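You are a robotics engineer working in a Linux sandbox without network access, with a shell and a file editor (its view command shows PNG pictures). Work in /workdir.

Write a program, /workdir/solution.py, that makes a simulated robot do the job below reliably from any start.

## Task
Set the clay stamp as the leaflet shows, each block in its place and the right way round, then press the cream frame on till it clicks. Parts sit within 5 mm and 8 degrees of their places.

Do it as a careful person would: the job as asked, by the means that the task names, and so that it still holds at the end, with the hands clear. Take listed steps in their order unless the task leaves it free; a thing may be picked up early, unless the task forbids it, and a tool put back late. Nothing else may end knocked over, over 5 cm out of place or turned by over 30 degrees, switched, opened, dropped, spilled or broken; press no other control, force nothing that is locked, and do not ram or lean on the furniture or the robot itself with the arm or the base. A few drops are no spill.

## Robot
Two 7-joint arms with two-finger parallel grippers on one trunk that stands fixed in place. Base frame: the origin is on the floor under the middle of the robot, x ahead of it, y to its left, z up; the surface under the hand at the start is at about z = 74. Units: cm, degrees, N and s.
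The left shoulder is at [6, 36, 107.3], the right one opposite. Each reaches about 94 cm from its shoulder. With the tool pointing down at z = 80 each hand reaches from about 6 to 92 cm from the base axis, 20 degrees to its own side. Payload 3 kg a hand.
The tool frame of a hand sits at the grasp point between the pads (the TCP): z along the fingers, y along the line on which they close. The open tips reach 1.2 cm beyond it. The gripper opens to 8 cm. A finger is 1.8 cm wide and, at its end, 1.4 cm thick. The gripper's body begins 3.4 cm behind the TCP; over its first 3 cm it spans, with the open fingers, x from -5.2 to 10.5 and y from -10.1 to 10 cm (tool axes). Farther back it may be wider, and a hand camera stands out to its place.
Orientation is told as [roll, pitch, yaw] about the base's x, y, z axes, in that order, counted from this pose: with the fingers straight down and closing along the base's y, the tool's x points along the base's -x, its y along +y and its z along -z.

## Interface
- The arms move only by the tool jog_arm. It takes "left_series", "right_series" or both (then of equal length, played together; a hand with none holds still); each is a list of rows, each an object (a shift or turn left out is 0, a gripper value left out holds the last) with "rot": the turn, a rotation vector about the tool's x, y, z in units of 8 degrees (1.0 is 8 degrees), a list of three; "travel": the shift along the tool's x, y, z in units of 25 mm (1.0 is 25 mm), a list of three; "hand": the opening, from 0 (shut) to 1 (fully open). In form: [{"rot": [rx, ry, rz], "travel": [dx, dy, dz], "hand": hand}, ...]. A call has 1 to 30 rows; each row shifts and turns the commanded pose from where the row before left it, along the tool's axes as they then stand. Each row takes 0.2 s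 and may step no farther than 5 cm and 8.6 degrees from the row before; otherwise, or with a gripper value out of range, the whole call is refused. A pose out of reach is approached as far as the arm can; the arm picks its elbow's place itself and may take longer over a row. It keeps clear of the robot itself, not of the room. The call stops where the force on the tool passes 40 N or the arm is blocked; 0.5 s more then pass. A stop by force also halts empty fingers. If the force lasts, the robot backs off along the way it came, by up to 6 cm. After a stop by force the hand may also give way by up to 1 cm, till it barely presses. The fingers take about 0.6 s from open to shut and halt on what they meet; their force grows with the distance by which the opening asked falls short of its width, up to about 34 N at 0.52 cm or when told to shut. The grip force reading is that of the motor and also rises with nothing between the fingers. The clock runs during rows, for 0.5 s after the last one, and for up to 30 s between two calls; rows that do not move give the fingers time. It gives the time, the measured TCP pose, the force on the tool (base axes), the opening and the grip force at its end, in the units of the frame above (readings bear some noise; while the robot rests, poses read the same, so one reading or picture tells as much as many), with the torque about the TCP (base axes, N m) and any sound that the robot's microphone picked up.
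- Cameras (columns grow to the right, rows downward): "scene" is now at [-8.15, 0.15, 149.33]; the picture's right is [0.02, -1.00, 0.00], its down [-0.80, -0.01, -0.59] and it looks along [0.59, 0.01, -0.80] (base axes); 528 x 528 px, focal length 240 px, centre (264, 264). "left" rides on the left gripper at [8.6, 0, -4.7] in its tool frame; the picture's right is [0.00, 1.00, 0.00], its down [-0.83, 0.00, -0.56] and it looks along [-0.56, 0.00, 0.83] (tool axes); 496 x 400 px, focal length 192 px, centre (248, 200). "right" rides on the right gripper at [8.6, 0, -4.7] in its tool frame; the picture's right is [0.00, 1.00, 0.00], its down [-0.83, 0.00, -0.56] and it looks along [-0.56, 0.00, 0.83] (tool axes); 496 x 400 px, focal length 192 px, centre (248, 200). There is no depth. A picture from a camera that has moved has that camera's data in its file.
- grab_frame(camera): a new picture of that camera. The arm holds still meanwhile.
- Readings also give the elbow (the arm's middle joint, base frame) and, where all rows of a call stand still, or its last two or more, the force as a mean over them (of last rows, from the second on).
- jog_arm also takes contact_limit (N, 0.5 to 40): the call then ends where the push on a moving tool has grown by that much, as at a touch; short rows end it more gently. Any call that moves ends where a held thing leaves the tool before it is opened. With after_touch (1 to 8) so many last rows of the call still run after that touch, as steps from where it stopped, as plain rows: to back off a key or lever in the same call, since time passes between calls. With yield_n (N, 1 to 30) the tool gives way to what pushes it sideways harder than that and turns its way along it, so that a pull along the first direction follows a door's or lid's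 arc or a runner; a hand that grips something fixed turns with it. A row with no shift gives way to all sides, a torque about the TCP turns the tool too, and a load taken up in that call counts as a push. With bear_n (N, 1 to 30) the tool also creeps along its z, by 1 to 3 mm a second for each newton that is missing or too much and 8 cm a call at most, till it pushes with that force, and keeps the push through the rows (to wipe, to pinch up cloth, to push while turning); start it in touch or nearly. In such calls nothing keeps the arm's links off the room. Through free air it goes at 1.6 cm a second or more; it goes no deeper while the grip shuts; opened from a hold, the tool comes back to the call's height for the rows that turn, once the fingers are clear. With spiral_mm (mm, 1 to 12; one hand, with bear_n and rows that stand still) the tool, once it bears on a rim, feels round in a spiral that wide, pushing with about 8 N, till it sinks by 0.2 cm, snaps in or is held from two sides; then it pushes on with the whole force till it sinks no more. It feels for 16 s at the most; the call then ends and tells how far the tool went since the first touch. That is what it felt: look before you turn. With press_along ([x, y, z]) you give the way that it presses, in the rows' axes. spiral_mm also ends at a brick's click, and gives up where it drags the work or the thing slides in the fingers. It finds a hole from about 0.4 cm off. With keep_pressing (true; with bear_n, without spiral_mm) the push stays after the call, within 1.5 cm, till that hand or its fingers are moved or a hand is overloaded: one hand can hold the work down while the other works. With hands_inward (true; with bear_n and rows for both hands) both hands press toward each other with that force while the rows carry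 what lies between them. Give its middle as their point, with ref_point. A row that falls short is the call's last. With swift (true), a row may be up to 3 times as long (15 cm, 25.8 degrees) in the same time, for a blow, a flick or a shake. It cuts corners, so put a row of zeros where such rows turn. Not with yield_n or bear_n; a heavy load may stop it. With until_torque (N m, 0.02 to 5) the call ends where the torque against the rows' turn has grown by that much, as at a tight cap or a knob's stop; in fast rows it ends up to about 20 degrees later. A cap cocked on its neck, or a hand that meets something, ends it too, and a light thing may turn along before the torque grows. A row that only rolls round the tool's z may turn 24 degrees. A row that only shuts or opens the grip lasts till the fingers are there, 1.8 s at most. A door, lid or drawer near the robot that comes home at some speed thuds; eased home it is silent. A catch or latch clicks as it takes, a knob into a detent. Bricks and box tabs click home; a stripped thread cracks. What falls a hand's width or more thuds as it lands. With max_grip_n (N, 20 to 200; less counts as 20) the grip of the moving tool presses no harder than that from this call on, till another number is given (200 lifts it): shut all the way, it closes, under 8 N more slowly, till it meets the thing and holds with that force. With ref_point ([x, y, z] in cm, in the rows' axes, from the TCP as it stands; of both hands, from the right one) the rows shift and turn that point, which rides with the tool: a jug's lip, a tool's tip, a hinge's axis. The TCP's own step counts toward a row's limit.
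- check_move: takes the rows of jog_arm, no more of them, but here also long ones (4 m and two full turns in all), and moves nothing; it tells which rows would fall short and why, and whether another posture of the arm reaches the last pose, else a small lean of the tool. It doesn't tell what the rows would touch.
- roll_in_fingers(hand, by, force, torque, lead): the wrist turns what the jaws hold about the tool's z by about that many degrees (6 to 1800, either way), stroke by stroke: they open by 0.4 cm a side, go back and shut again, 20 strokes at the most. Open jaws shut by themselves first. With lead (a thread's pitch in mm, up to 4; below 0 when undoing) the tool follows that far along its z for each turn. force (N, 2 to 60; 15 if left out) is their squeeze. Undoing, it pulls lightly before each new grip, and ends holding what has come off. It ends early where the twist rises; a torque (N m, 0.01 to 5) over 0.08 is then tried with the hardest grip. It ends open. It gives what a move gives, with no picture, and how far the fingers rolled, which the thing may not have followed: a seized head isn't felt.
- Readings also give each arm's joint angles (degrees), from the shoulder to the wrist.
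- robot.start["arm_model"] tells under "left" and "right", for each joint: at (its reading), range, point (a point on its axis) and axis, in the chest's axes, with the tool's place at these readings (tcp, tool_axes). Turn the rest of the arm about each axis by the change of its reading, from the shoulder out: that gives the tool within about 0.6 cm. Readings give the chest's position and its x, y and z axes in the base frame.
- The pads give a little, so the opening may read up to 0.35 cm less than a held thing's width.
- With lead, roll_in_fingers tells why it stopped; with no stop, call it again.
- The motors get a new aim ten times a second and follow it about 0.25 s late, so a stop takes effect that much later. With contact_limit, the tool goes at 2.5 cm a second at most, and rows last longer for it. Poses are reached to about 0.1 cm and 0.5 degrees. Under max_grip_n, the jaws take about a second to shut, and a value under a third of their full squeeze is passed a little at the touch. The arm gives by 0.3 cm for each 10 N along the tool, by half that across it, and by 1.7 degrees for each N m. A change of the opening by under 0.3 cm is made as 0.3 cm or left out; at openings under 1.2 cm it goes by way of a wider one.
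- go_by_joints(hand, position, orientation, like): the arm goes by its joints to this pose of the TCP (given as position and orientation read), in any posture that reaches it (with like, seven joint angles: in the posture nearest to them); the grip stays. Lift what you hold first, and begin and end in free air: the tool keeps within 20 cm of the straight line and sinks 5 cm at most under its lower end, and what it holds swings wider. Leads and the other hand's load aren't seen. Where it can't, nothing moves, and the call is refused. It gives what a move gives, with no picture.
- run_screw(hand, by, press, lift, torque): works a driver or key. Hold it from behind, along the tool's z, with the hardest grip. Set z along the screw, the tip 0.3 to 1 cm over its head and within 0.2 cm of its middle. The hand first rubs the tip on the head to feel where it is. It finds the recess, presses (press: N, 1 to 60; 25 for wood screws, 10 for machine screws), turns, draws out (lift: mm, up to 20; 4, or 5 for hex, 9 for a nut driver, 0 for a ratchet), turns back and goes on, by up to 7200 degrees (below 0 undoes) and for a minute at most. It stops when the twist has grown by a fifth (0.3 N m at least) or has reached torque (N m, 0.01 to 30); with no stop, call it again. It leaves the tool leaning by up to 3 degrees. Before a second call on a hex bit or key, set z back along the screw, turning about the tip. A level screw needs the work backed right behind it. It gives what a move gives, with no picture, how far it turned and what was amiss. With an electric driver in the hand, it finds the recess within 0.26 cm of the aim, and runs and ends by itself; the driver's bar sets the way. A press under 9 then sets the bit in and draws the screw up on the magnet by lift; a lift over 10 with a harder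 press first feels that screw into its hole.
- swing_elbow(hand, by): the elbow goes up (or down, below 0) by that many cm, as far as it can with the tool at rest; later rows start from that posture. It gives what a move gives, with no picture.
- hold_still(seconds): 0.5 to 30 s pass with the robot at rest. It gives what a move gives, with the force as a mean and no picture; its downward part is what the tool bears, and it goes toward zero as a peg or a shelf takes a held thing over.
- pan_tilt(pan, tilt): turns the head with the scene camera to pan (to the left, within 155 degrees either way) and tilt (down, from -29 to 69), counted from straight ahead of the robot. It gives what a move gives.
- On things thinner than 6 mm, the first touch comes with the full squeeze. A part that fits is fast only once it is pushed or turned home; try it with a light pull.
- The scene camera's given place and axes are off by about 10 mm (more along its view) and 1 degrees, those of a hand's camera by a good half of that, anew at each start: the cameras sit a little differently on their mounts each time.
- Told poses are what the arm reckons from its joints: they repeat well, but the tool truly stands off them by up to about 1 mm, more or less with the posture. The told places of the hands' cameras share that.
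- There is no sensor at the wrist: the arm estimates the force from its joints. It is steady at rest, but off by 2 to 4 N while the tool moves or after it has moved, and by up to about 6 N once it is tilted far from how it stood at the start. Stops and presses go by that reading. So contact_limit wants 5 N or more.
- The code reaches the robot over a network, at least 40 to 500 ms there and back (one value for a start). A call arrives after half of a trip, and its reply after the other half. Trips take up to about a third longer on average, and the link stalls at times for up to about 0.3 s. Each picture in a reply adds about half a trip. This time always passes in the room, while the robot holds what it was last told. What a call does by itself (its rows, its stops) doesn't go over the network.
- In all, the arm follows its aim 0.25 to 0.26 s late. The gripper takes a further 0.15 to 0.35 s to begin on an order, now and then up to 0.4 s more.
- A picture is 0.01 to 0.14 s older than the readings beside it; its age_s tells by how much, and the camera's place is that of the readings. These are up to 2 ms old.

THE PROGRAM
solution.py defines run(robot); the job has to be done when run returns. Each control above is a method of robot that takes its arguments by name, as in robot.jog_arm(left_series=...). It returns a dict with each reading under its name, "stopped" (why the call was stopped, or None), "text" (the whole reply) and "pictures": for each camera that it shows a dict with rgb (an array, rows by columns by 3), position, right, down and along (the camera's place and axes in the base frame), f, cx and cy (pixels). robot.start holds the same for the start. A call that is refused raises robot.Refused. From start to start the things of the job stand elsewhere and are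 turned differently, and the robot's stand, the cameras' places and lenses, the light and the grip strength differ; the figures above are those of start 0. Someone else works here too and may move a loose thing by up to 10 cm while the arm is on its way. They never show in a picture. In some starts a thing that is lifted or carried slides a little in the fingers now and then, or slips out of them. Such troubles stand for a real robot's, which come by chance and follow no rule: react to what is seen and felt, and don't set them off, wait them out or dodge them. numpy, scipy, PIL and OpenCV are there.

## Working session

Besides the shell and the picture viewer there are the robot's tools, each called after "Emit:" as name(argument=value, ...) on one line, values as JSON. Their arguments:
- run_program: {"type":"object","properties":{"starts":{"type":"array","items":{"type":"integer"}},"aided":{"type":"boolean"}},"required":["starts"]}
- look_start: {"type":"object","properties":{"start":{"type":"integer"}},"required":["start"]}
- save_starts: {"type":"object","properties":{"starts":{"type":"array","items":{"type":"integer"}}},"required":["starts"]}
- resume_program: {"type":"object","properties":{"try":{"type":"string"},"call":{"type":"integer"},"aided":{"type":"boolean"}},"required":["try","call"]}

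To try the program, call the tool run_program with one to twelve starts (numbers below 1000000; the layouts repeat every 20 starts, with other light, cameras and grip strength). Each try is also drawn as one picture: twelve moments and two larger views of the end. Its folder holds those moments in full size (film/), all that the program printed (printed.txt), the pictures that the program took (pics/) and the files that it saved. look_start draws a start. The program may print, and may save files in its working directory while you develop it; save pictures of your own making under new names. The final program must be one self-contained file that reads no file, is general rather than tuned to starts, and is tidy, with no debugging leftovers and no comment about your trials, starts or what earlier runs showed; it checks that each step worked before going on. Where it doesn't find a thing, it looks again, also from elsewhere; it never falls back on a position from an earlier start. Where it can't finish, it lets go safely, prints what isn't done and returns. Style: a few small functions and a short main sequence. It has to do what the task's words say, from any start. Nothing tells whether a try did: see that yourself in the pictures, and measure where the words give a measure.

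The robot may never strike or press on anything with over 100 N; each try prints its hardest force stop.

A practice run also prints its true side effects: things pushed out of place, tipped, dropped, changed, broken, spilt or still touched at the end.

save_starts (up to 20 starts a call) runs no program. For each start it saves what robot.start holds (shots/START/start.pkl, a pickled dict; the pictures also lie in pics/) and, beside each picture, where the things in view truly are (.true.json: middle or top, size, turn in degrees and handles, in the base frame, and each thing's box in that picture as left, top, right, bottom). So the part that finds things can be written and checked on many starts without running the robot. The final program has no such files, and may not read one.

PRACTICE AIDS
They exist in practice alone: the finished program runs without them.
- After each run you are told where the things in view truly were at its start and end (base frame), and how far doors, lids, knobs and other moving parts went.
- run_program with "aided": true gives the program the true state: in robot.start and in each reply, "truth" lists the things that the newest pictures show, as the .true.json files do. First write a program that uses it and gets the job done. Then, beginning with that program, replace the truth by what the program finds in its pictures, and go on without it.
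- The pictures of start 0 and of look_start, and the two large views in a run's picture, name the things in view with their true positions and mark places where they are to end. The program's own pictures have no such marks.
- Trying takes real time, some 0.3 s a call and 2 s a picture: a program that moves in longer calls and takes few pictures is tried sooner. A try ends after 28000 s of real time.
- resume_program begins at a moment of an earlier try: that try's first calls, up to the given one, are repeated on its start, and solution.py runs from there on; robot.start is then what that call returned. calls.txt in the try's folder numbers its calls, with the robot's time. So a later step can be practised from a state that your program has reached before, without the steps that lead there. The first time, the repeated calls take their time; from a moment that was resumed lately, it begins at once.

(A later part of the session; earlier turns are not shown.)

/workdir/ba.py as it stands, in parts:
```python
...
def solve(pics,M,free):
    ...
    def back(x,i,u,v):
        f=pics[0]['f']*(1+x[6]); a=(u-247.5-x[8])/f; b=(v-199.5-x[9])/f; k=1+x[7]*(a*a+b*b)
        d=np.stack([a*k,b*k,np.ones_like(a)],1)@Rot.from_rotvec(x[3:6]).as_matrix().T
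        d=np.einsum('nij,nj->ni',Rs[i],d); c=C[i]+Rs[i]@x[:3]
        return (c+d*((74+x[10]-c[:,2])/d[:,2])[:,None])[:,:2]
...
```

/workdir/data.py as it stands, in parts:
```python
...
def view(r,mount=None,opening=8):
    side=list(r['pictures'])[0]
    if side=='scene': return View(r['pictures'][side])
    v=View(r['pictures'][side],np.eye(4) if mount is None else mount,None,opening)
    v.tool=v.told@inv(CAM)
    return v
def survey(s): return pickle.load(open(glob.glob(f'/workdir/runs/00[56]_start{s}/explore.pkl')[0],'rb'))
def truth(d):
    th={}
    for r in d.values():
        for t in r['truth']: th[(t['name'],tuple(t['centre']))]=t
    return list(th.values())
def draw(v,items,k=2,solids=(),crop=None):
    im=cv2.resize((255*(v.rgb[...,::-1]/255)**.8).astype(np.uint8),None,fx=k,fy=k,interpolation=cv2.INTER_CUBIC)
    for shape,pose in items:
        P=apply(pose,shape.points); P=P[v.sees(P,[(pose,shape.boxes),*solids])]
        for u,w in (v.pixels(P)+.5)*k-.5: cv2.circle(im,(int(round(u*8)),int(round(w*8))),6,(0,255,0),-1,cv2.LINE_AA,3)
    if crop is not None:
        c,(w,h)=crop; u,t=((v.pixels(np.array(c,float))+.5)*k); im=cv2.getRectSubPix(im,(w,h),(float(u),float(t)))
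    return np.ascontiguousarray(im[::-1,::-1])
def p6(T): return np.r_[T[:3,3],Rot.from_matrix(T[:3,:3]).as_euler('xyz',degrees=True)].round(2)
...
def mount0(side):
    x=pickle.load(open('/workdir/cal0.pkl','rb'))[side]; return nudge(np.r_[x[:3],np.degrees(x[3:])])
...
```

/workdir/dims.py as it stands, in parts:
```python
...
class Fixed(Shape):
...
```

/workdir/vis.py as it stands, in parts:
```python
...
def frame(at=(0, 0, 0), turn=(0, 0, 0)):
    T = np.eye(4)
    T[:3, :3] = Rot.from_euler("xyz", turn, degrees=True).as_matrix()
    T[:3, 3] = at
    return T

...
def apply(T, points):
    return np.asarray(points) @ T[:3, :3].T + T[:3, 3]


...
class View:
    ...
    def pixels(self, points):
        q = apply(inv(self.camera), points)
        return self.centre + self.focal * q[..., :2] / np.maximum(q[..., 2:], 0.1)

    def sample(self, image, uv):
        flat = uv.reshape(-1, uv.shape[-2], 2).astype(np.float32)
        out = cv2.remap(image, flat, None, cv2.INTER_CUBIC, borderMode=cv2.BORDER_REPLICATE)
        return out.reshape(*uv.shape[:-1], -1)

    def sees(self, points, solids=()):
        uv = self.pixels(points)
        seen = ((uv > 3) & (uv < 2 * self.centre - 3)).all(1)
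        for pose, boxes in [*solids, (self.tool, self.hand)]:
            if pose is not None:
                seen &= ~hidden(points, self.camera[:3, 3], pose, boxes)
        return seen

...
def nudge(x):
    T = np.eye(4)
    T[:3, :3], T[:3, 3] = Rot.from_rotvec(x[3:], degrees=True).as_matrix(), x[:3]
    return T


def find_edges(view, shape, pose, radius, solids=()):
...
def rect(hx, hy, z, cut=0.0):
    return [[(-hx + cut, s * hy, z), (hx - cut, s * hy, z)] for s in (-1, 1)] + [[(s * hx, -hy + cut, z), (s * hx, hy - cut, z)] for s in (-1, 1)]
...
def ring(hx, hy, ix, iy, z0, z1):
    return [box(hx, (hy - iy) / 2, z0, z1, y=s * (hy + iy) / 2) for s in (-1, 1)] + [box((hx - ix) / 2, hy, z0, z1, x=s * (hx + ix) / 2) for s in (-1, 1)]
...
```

View /workdir/tmp/a.png

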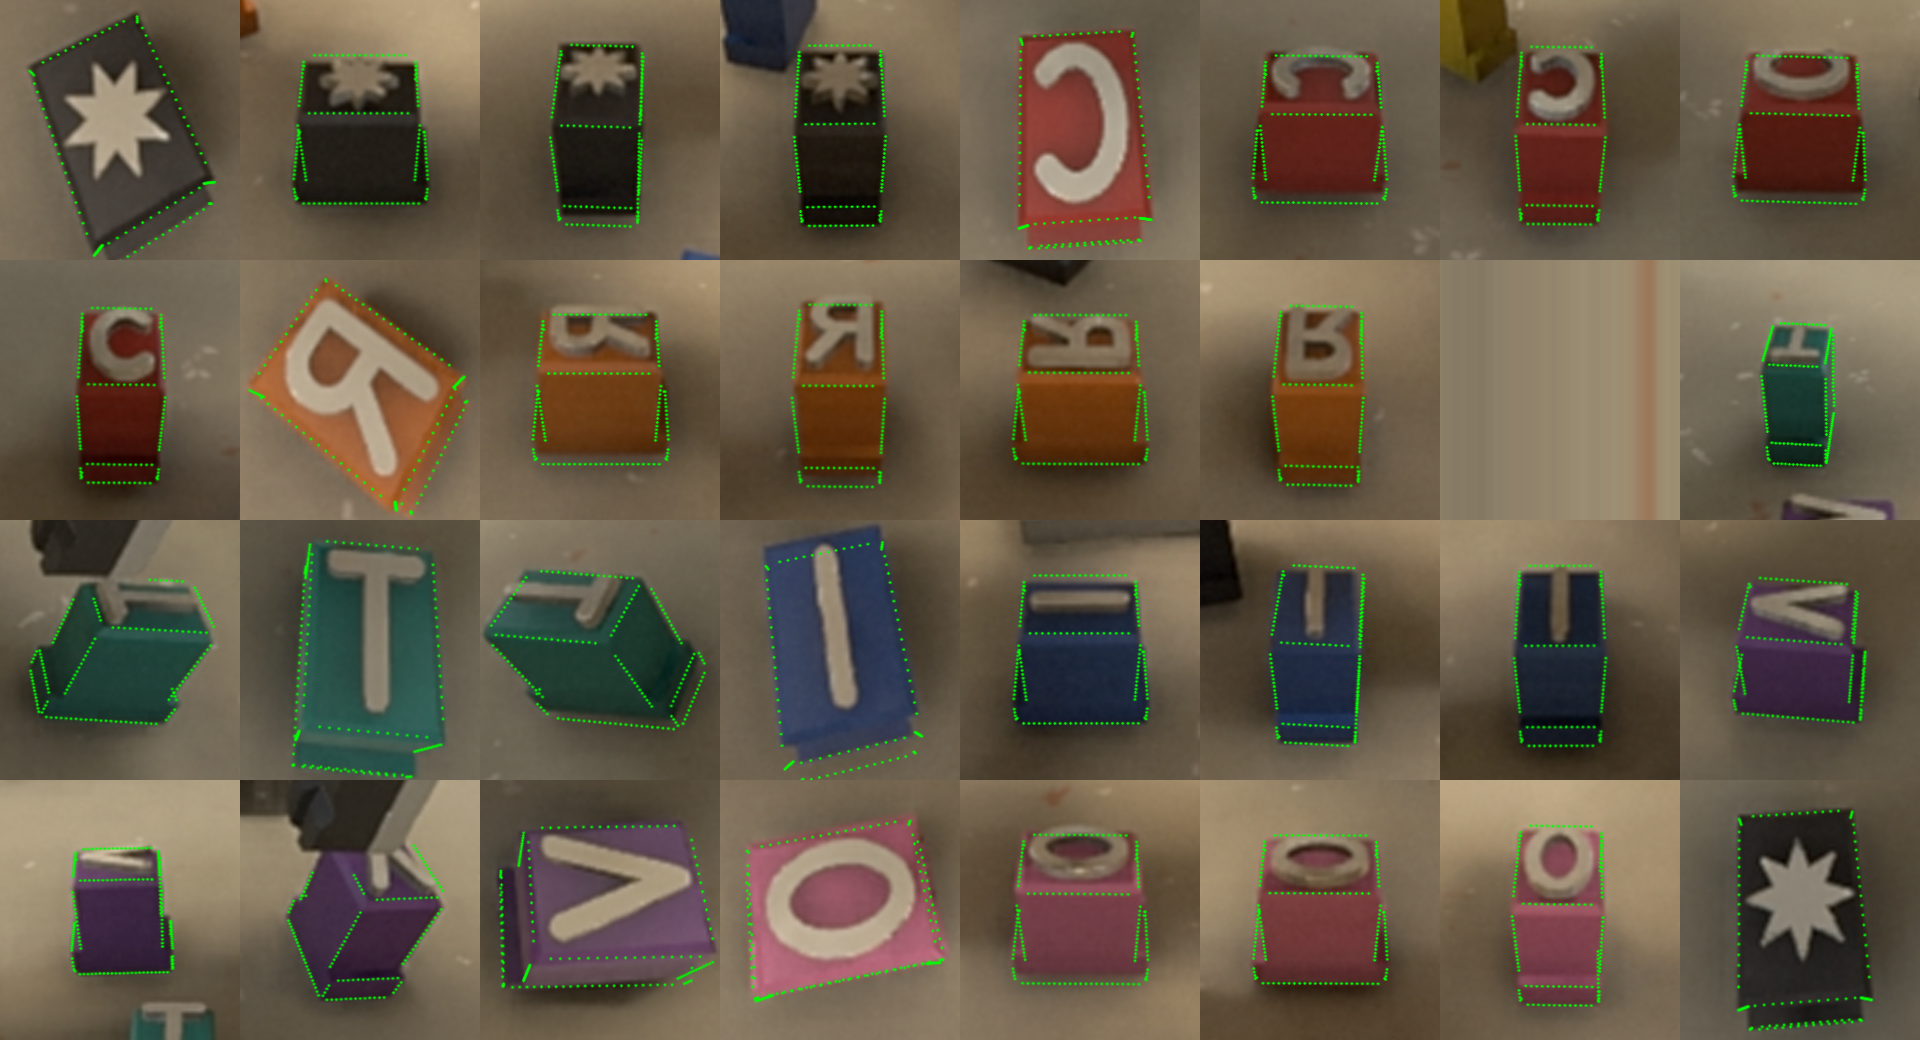

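```bash
cd /workdir && cat > t8.py <<'E'
from t5 import *
import matplotlib
E
python -c "import matplotlib" ; cat > t8.py <<'E'
from t5 import *
cal=pickle.load(open('cal.pkl','rb'))
rows=[]
for s in range(20):
    d=survey(s)
    for k,r in d.items():
        side=k.split('_')[0]
        if 'scene' in k: continue
        v=view(r,cal[s,side][1]); rgb=cv2.GaussianBlur(v.rgb,(0,0),.7)
        g=np.array([(x,y,74) for x in range(28,90,2) for y in range(-45,45,2)],float); g=g[v.sees(g)]
        tab=np.median(v.sample(rgb,v.pixels(g))[...,:3].reshape(-1,3),0)
        for i,t in enumerate(r['truth']):
            if 'block' not in t['name']: continue
            P=frame((*t['centre'][:2],74),(0,0,t['yaw']))
            if not v.sees(apply(P,[(x,y,z) for x in(-1.5,1.5) for y in (-2,2) for z in (0,3)])).all(): continue
            e=apply(inv(P),v.camera[:3,3]); dd=np.linalg.norm(e)
            if dd>45: continue
            for n,c in (((1,0,0),(.9,0,1.4)),((-1,0,0),(-.9,0,1.4)),((0,1,0),(0,1.2,1.7)),((0,-1,0),(0,-1.2,1.7))):
                if (e-c)@n/dd*1.2*192/dd>3:
                    col=v.sample(rgb,v.pixels(apply(P,[c])))[0]
                    rows.append((s,*t['centre'][:2],'star' in t['name'],*col,*tab))
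R=np.array(rows,float); np.save('tmp/cols.npy',R); print(len(R))
L=np.log((R[:,4:7]+12)/(R[:,7:]+12)); a=(L[:,0]-L[:,1])/2**.5; b=(L[:,0]+L[:,1]-2*L[:,2])/6**.5; m=L.mean(1)
im=np.full((900,1800,3),255,np.uint8)
for i in range(len(R)):
    c=tuple(int(x) for x in np.clip(R[i,4:7]/R[i,7:]*170,0,255)[::-1])
    cv2.circle(im,(int(450+a[i]*300),int(450-b[i]*300)),2,c,-1)
    cv2.circle(im,(int(950+np.hypot(a[i],b[i])*450),int(150-m[i]*300)),2,c,-1)
for r in (.25,.5,1): cv2.circle(im,(450,450),int(r*300),(150,)*3)
for r in (0,.25,.5,1): cv2.line(im,(int(950+r*450),0),(int(950+r*450),900),(150,)*3); cv2.line(im,(950,int(150+r*600)),(1800,int(150+r*600)),(150,)*3)
cv2.imwrite('tmp/a.png',im)
print(np.percentile(R[:,7:],[0,5,50,95,100],axis=0))
E
python t8.py
```

```text
445
[[ 95.92472839  83.97724915  69.0079422 ]
 [122.49711609 108.4046936   84.36429596]
 [154.65063477 136.93421936 106.82720947]
 [188.06005859 165.08508301 133.86271667]
 [215.19033813 190.40042114 152.96337891]]Traceback (most recent call last):
  File "<string>", line 1, in <module>
    import matplotlib
ModuleNotFoundError: No module named 'matplotlib'
```

View /workdir/tmp/a.png

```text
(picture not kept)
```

```bash
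cd /workdir
cat > t9.py <<'E'
from t5 import *
cal=pickle.load(open('cal.pkl','rb'))
ims=[]
def tone(v):
    rgb=cv2.GaussianBlur(v.rgb,(0,0),.6)
    g=np.array([(x,y,74) for x in range(28,90,2) for y in range(-45,45,2)],float); g=g[v.sees(g)]
    tab=np.median(v.sample(rgb,v.pixels(g)).reshape(-1,3),0)
    L=np.log((rgb+12)/(tab+12)); return L.mean(2),(L[...,0]-L[...,1])/2**.5+1j*(L[...,0]+L[...,1]-2*L[...,2])/6**.5
for s in range(20):
    d=survey(s); stars=[t for t in truth(d) if 'star' in t['name']]; c=[]
    for k,r in d.items():
        side=k.split('_')[0]
        if 'scene' in k: continue
        v=view(r,cal[s,side][1])
        for t in stars:
            p=np.array(t['centre'],float)
            if v.sees(p+np.array([(x,y,z) for x in(-2,2) for y in (-2,2) for z in (-1.5,1.5)])).all():
                e=v.camera[:3,3]-p; c.append((np.linalg.norm(e)*np.linalg.norm(e)/e[2],k,v,p))
    for _,k,v,p in sorted(c,key=lambda c:c[0])[:2]:
        m,ch=tone(v); u=tuple(float(x) for x in v.pixels(p))
        dark=np.clip((-m-.4)/.5,0,1)*np.clip((.35-abs(ch))/.1,0,1)
        a=cv2.getRectSubPix(v.rgb[...,::-1].copy(),(60,60),u); b=cv2.getRectSubPix((dark*255).astype(np.float32),(60,60),u)
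        ims.append(cv2.resize(np.hstack([a,np.dstack([b]*3)]),None,fx=3,fy=3,interpolation=cv2.INTER_CUBIC))
cv2.imwrite('tmp/a.png',np.vstack([np.hstack(ims[i:i+5]) for i in range(0,40,5)]))
E
python t9.py
```

```text
[ WARN:0@1.354] global loadsave.cpp:1063 imwrite_ Unsupported depth image for selected encoder is fallbacked to CV_8U.
```

View /workdir/tmp/a.png

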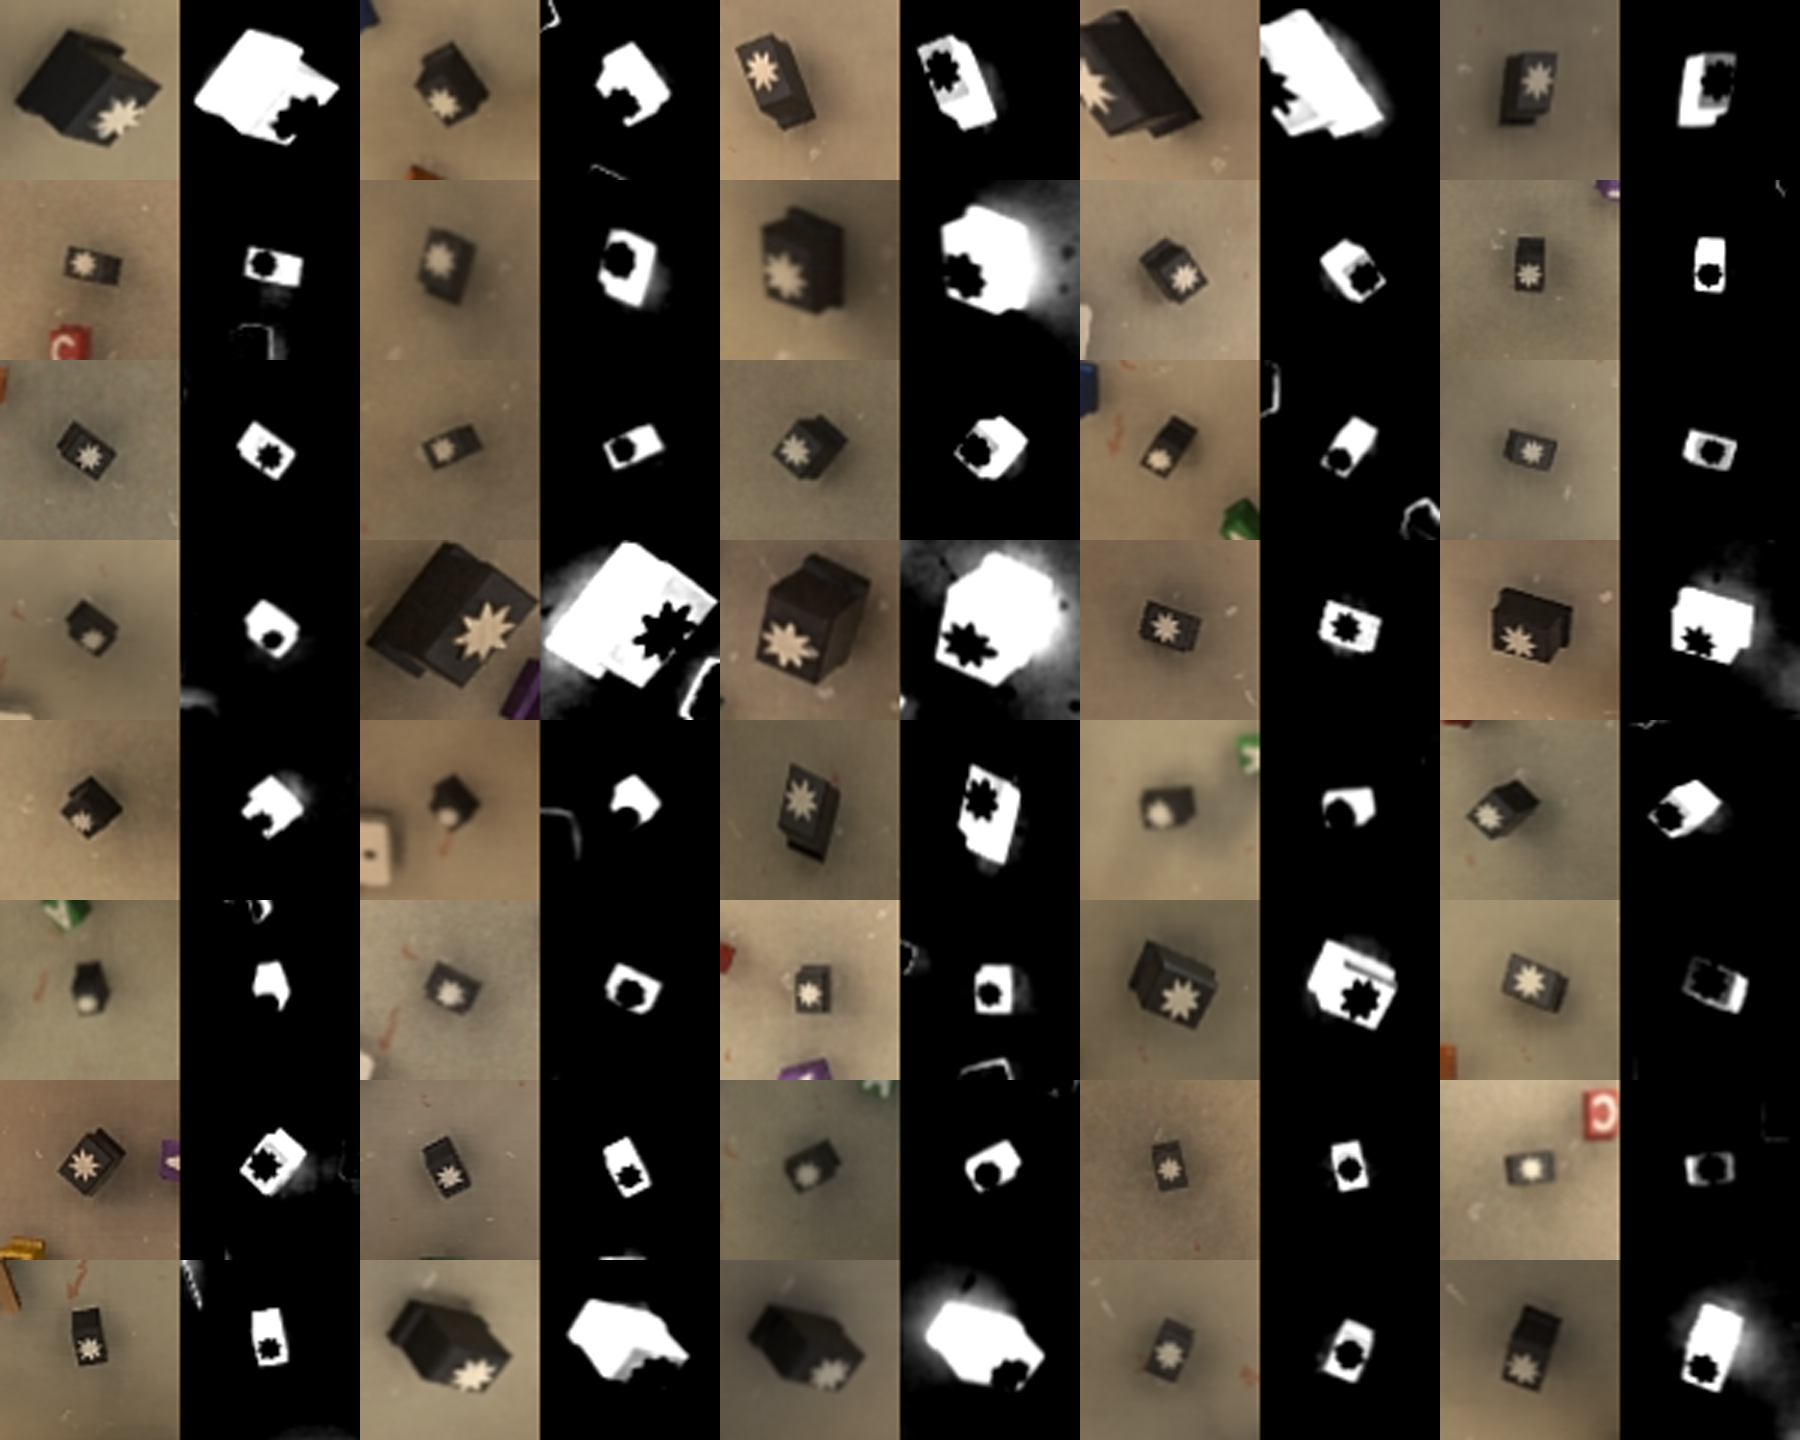

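```bash
cd /workdir && cat > t10.py <<'E'
from t5 import *
cal=pickle.load(open('cal.pkl','rb'))
ims=[]
for s,side in ((2,'right'),(15,'right'),(18,'right')):
    d=survey(s); st=np.array([r['pictures'][side]['rgb'] for k,r in d.items() if side in r['pictures']],np.float32)
    med=np.median(st,0); print(p6(cal[s,side][1]))
    im=(255*(med[250:,20:250,::-1]/255)**.6).astype(np.uint8)
    im=cv2.resize(im,None,fx=4,fy=4,interpolation=cv2.INTER_CUBIC)
    im2=(255*(med[250:,246:476,::-1]/255)**.6).astype(np.uint8)
    ims.append(np.hstack([im,cv2.resize(im2,None,fx=4,fy=4,interpolation=cv2.INTER_CUBIC)]))
cv2.imwrite('tmp/a.png',np.vstack(ims))
E
python t10.py
```

```text
[-0.03 -0.01  0.    0.72  0.21  0.12]
[-0.57  0.46  1.28  0.13  0.26 -0.03]
[-0.1   0.12 -2.2   0.52  0.49  0.05]
```

View /workdir/tmp/a.png

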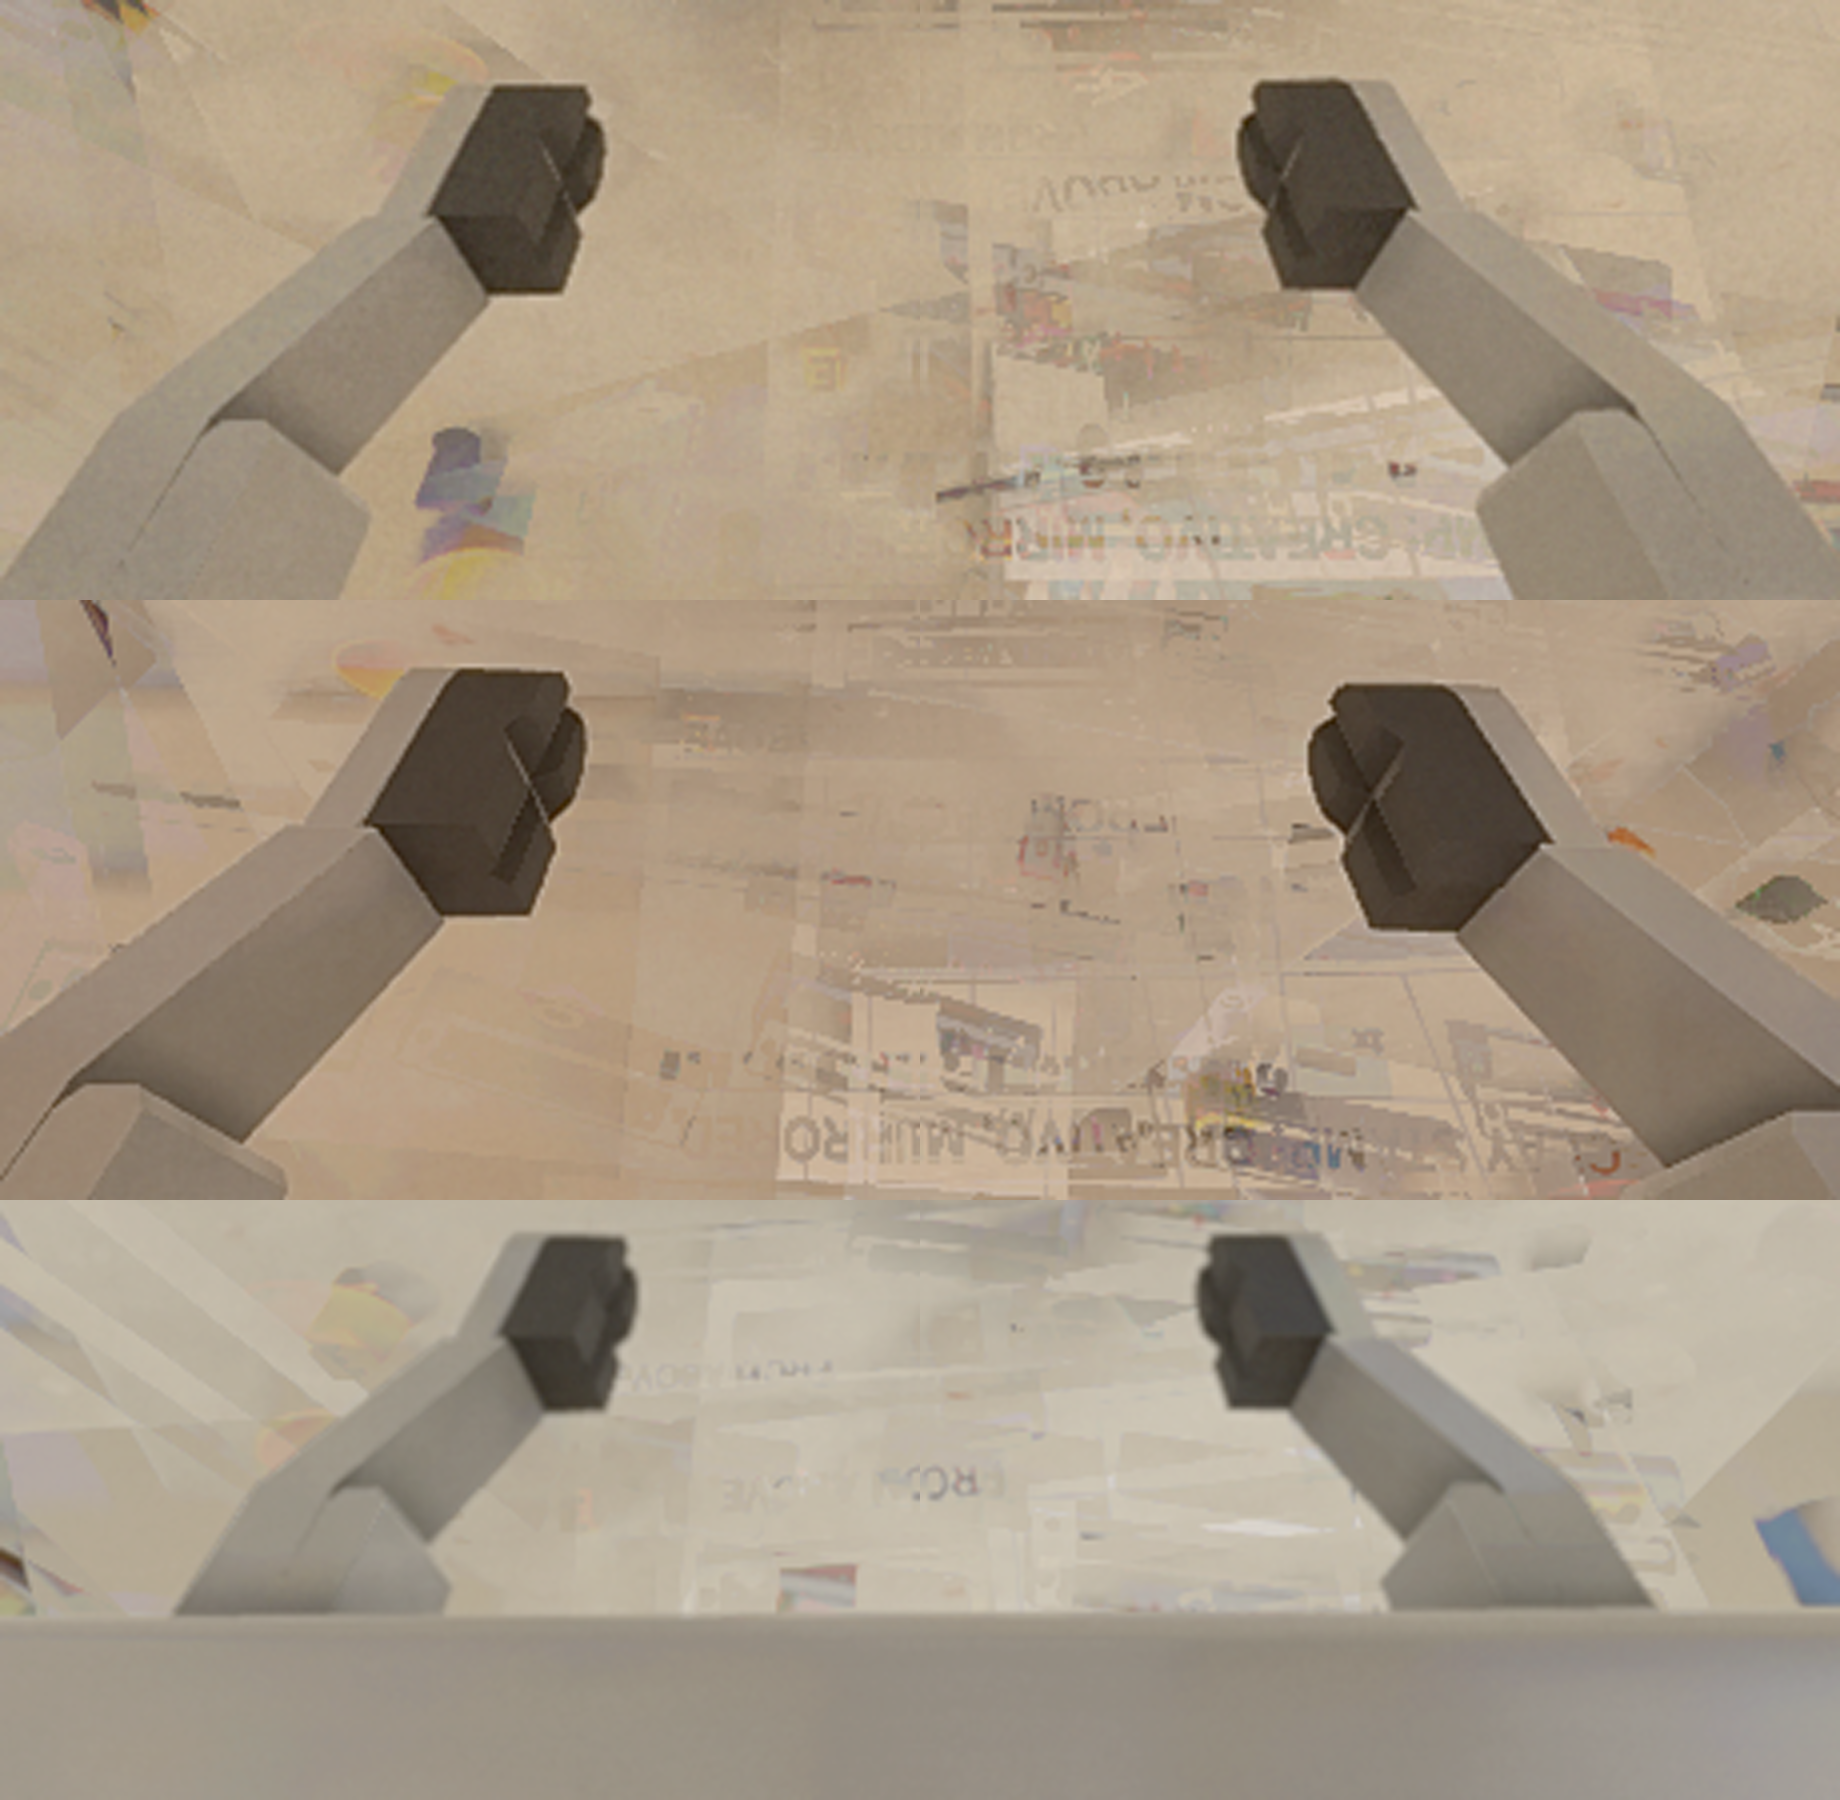

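```bash
cd /workdir && cat > t11.py <<'E'
from dims import *
import copy
cal=pickle.load(open('cal.pkl','rb'))
d=survey(2); v=view(d['right_sB'],cal[2,'right'][1]); C=inv(v.tool)@v.camera
def lift(X,Y,x):
    uv=np.array([20+(X+.5)/4-.5,250+(Y+.5)/4-.5]); ray=C[:3,:3]@np.append((uv-v.centre)/v.focal,1); p=C[:3,3]+ray*(x-C[0,3])/ray[0]; p[1]*=-1; return p.round(2)
for n,a in dict(A=(493,86,.9),B=(586,86,.9),C=(429,213,.9),D=(488,294,-.9),E=(562,293,-.9),F=(580,235,-.9),G=(436,222,.9),H=(230,405,.9),J=(337,473,-.9),K=(378,216,.9),L=(120,412,.9),M=(0,585,.9),N=(455,86,.9),O=(604,150,0),P=(370,515,-.9)).items(): print(n,lift(*a))
E
python t11.py
```

```text
A [0.9  4.89 0.97]
B [0.9  3.81 0.97]
C [ 0.9   4.86 -0.51]
D [-0.9   4.84 -0.46]
E [-0.9   4.   -0.45]
F [-0.9   4.02  0.19]
G [ 0.9   4.75 -0.6 ]
H [ 0.9   5.68 -2.1 ]
J [-0.9   5.57 -2.05]
K [ 0.9   5.36 -0.54]
L [ 0.9   6.56 -2.15]
M [ 0.9   6.54 -3.17]
N [0.9  5.33 0.97]
O [0.   3.71 0.73]
P [-0.9   5.07 -2.36]
```

```bash
cd /workdir && cat > t12.py <<'E'
from dims import *
import sys
cal=pickle.load(open('cal.pkl','rb'))
def bedlines(p):
    ox,oy,oz,ix,iy,iz,fx,fy,fz=p
    return rect(ox,oy,oz,.6)+rect(ix,iy,iz,.1)+rect(fx,fy,fz,.1)
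def finlines(p):
    x,yi,yo,zt,zb,yh,zh,yg,yk=p
    L=[[(x,yi,zt),(x,yo-.1,zt)],[(x,yo,zt-.1),(x,yo,zb+.1)],[(x-.1,yo,zb),(-x+.1,yo,zb)],[(-x,yo-.1,zb),(-x,yi+.1,zb)],[(-x,yg+(yh-yg)*.15,zb+(zh-zb)*.15),(-x,yh,zh)],[(x,yk,zt-.1),(x,yk,zb+.1)]]
    return L+[np.array(l)*(1,-1,1) for l in L]
b0=[11.6,3,1.92,9.08,1.55,1.9,9.08,1.55,1.2]; f0=[.9,4.,4.87,1.0,-.48,5.6,-2.0,4.75,5.35]
bed=lambda p:Fixed(bedlines(p[:9]),ring(p[0]-.05,p[1]-.05,p[3]+.05,p[4]+.05,0,min(p[2],p[5]))+[box(11.4,2.8,0,p[8])],.4,bedlines(b0))
fin=lambda p:Fixed(finlines(p[9:]),[],.1,finlines(f0))
p0=np.array(b0+f0); prior=np.array([.003,.1,.03,.1,.1,.03,.1,.1,.003]+[.02]+[.3]*8); p=p0.copy()
sets=[]
for (s,side),(P,M) in cal.items():
    if (s,side)==(1,'right'): continue
    d=survey(s); vs=[view(r,M) for k,r in d.items() if k.startswith(side+'_bed')]
    r=copy.deepcopy(d[side+'_sB']); r['pictures'][side]['rgb']=np.mean([r['pictures'][side]['rgb'] for k,r in d.items() if side in r['pictures']],0)
    fv=view(r,M); T=fv.tool; fv.tool=None
    sets.append(dict(vs=vs,fv=fv,T=T,P=P,x=np.r_[0,0,0,M[:3,3],Rot.from_matrix(M[:3,:3]).as_rotvec(degrees=True)],key=(s,side)))
n=len(p); lp=np.array([2,2,3,.5,.5,1,.6,.6,.6])
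for it,radius in enumerate((6,5,4,3,3,2,2,2,2,2)):
    H=np.diag(prior**-2.); g=(p0-p)/prior**2; sh=(bed(p),fin(p)); shs=[(bed(q),fin(q)) for q in p+1e-3*np.eye(n)]; back=[]; rms=[]
    for S in sets:
        def setup(x):
            for v in S['vs']+[S['fv']]: v.camera=v.told@nudge(x[3:])
            return [(v,0,S['P']@nudge(np.r_[x[:2],0,0,0,x[2]])) for v in S['vs']]+[(S['fv'],1,S['T'])]
        found=[find_edges(v,sh[k],P,radius) for v,k,P in setup(S['x'])]
        def miss(sh,x): return np.concatenate([((v.pixels(apply(P,sh[k].points[i]))-at)*nm).sum(1) for (v,k,P),(i,at,nm,*_) in zip(setup(x),found)])
        m=miss(sh,S['x']); w=np.concatenate([f[3] for f in found])/(1+(m/(radius/3))**2)**2
        A=np.array([(miss(q,S['x'])-m)/1e-3 for q in shs]).T; B=np.array([(miss(sh,S['x']+1e-3*e)-m)/1e-3 for e in np.eye(9)]).T
        BB=np.linalg.inv(B.T*w@B+np.diag(lp**-2.)); AB=A.T*w@B; gb=-B.T*w@m-S['x']/lp**2
        H+=A.T*w@A-AB@BB@AB.T; g+=-A.T*w@m-AB@BB@gb; back.append((BB,gb,AB)); rms.append(np.median(abs(m[-len(found[-1][0]):])))
    dp=np.linalg.solve(H,g); p+=dp
    for S,(BB,gb,AB) in zip(sets,back): S['x']=S['x']+BB@(gb-AB.T@dp)
    print(p.round(3),np.mean(rms).round(3))
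X=np.array([S['x'][3:] for S in sets]); print(X.mean(0).round(2),X.std(0).round(2))
out={S['key']:(S['P']@nudge(np.r_[S['x'][:2],0,0,0,S['x'][2]]),nudge(S['x'][3:])) for S in sets}
pickle.dump(out,open('cal2.pkl','wb')); print(p6(out[0,'right'][1]),p6(mount0('right')),p6(out[0,'left'][1]),p6(mount0('left')))
D=[]
for S in sets:
    fv=S['fv']; fv.camera=fv.told@nudge(S['x'][3:]); good=fv.camera.copy()
    fv.camera=fv.told@nudge(np.r_[S['x'][3:6],0,0,0])
    fit(fin(p),S['T'],[fv],(0,)*6,(4,3,2,2,2),mount_slack=(1,1,1,1.2,1.2,1.2))
    D.append(p6((inv(S['T'])@fv.camera)@inv(inv(S['T'])@good)))
print('fingers only vs joint (tool axes)',np.mean(D,0).round(2),np.std(D,0).round(2))
cv2.imwrite('tmp/a.png',np.vstack([draw(S['fv'],[(fin(p),S['T'])],4)[:620] for S in sets[2:5]]))
E
python t12.py
```

```text
Traceback (most recent call last):
  File "/workdir/t12.py", line 19, in <module>
    r=copy.deepcopy(d[side+'_sB']); r['pictures'][side]['rgb']=np.mean([r['pictures'][side]['rgb'] for k,r in d.items() if side in r['pictures']],0)
      ^^^^
NameError: name 'copy' is not defined. Did you forget to import 'copy'?
```

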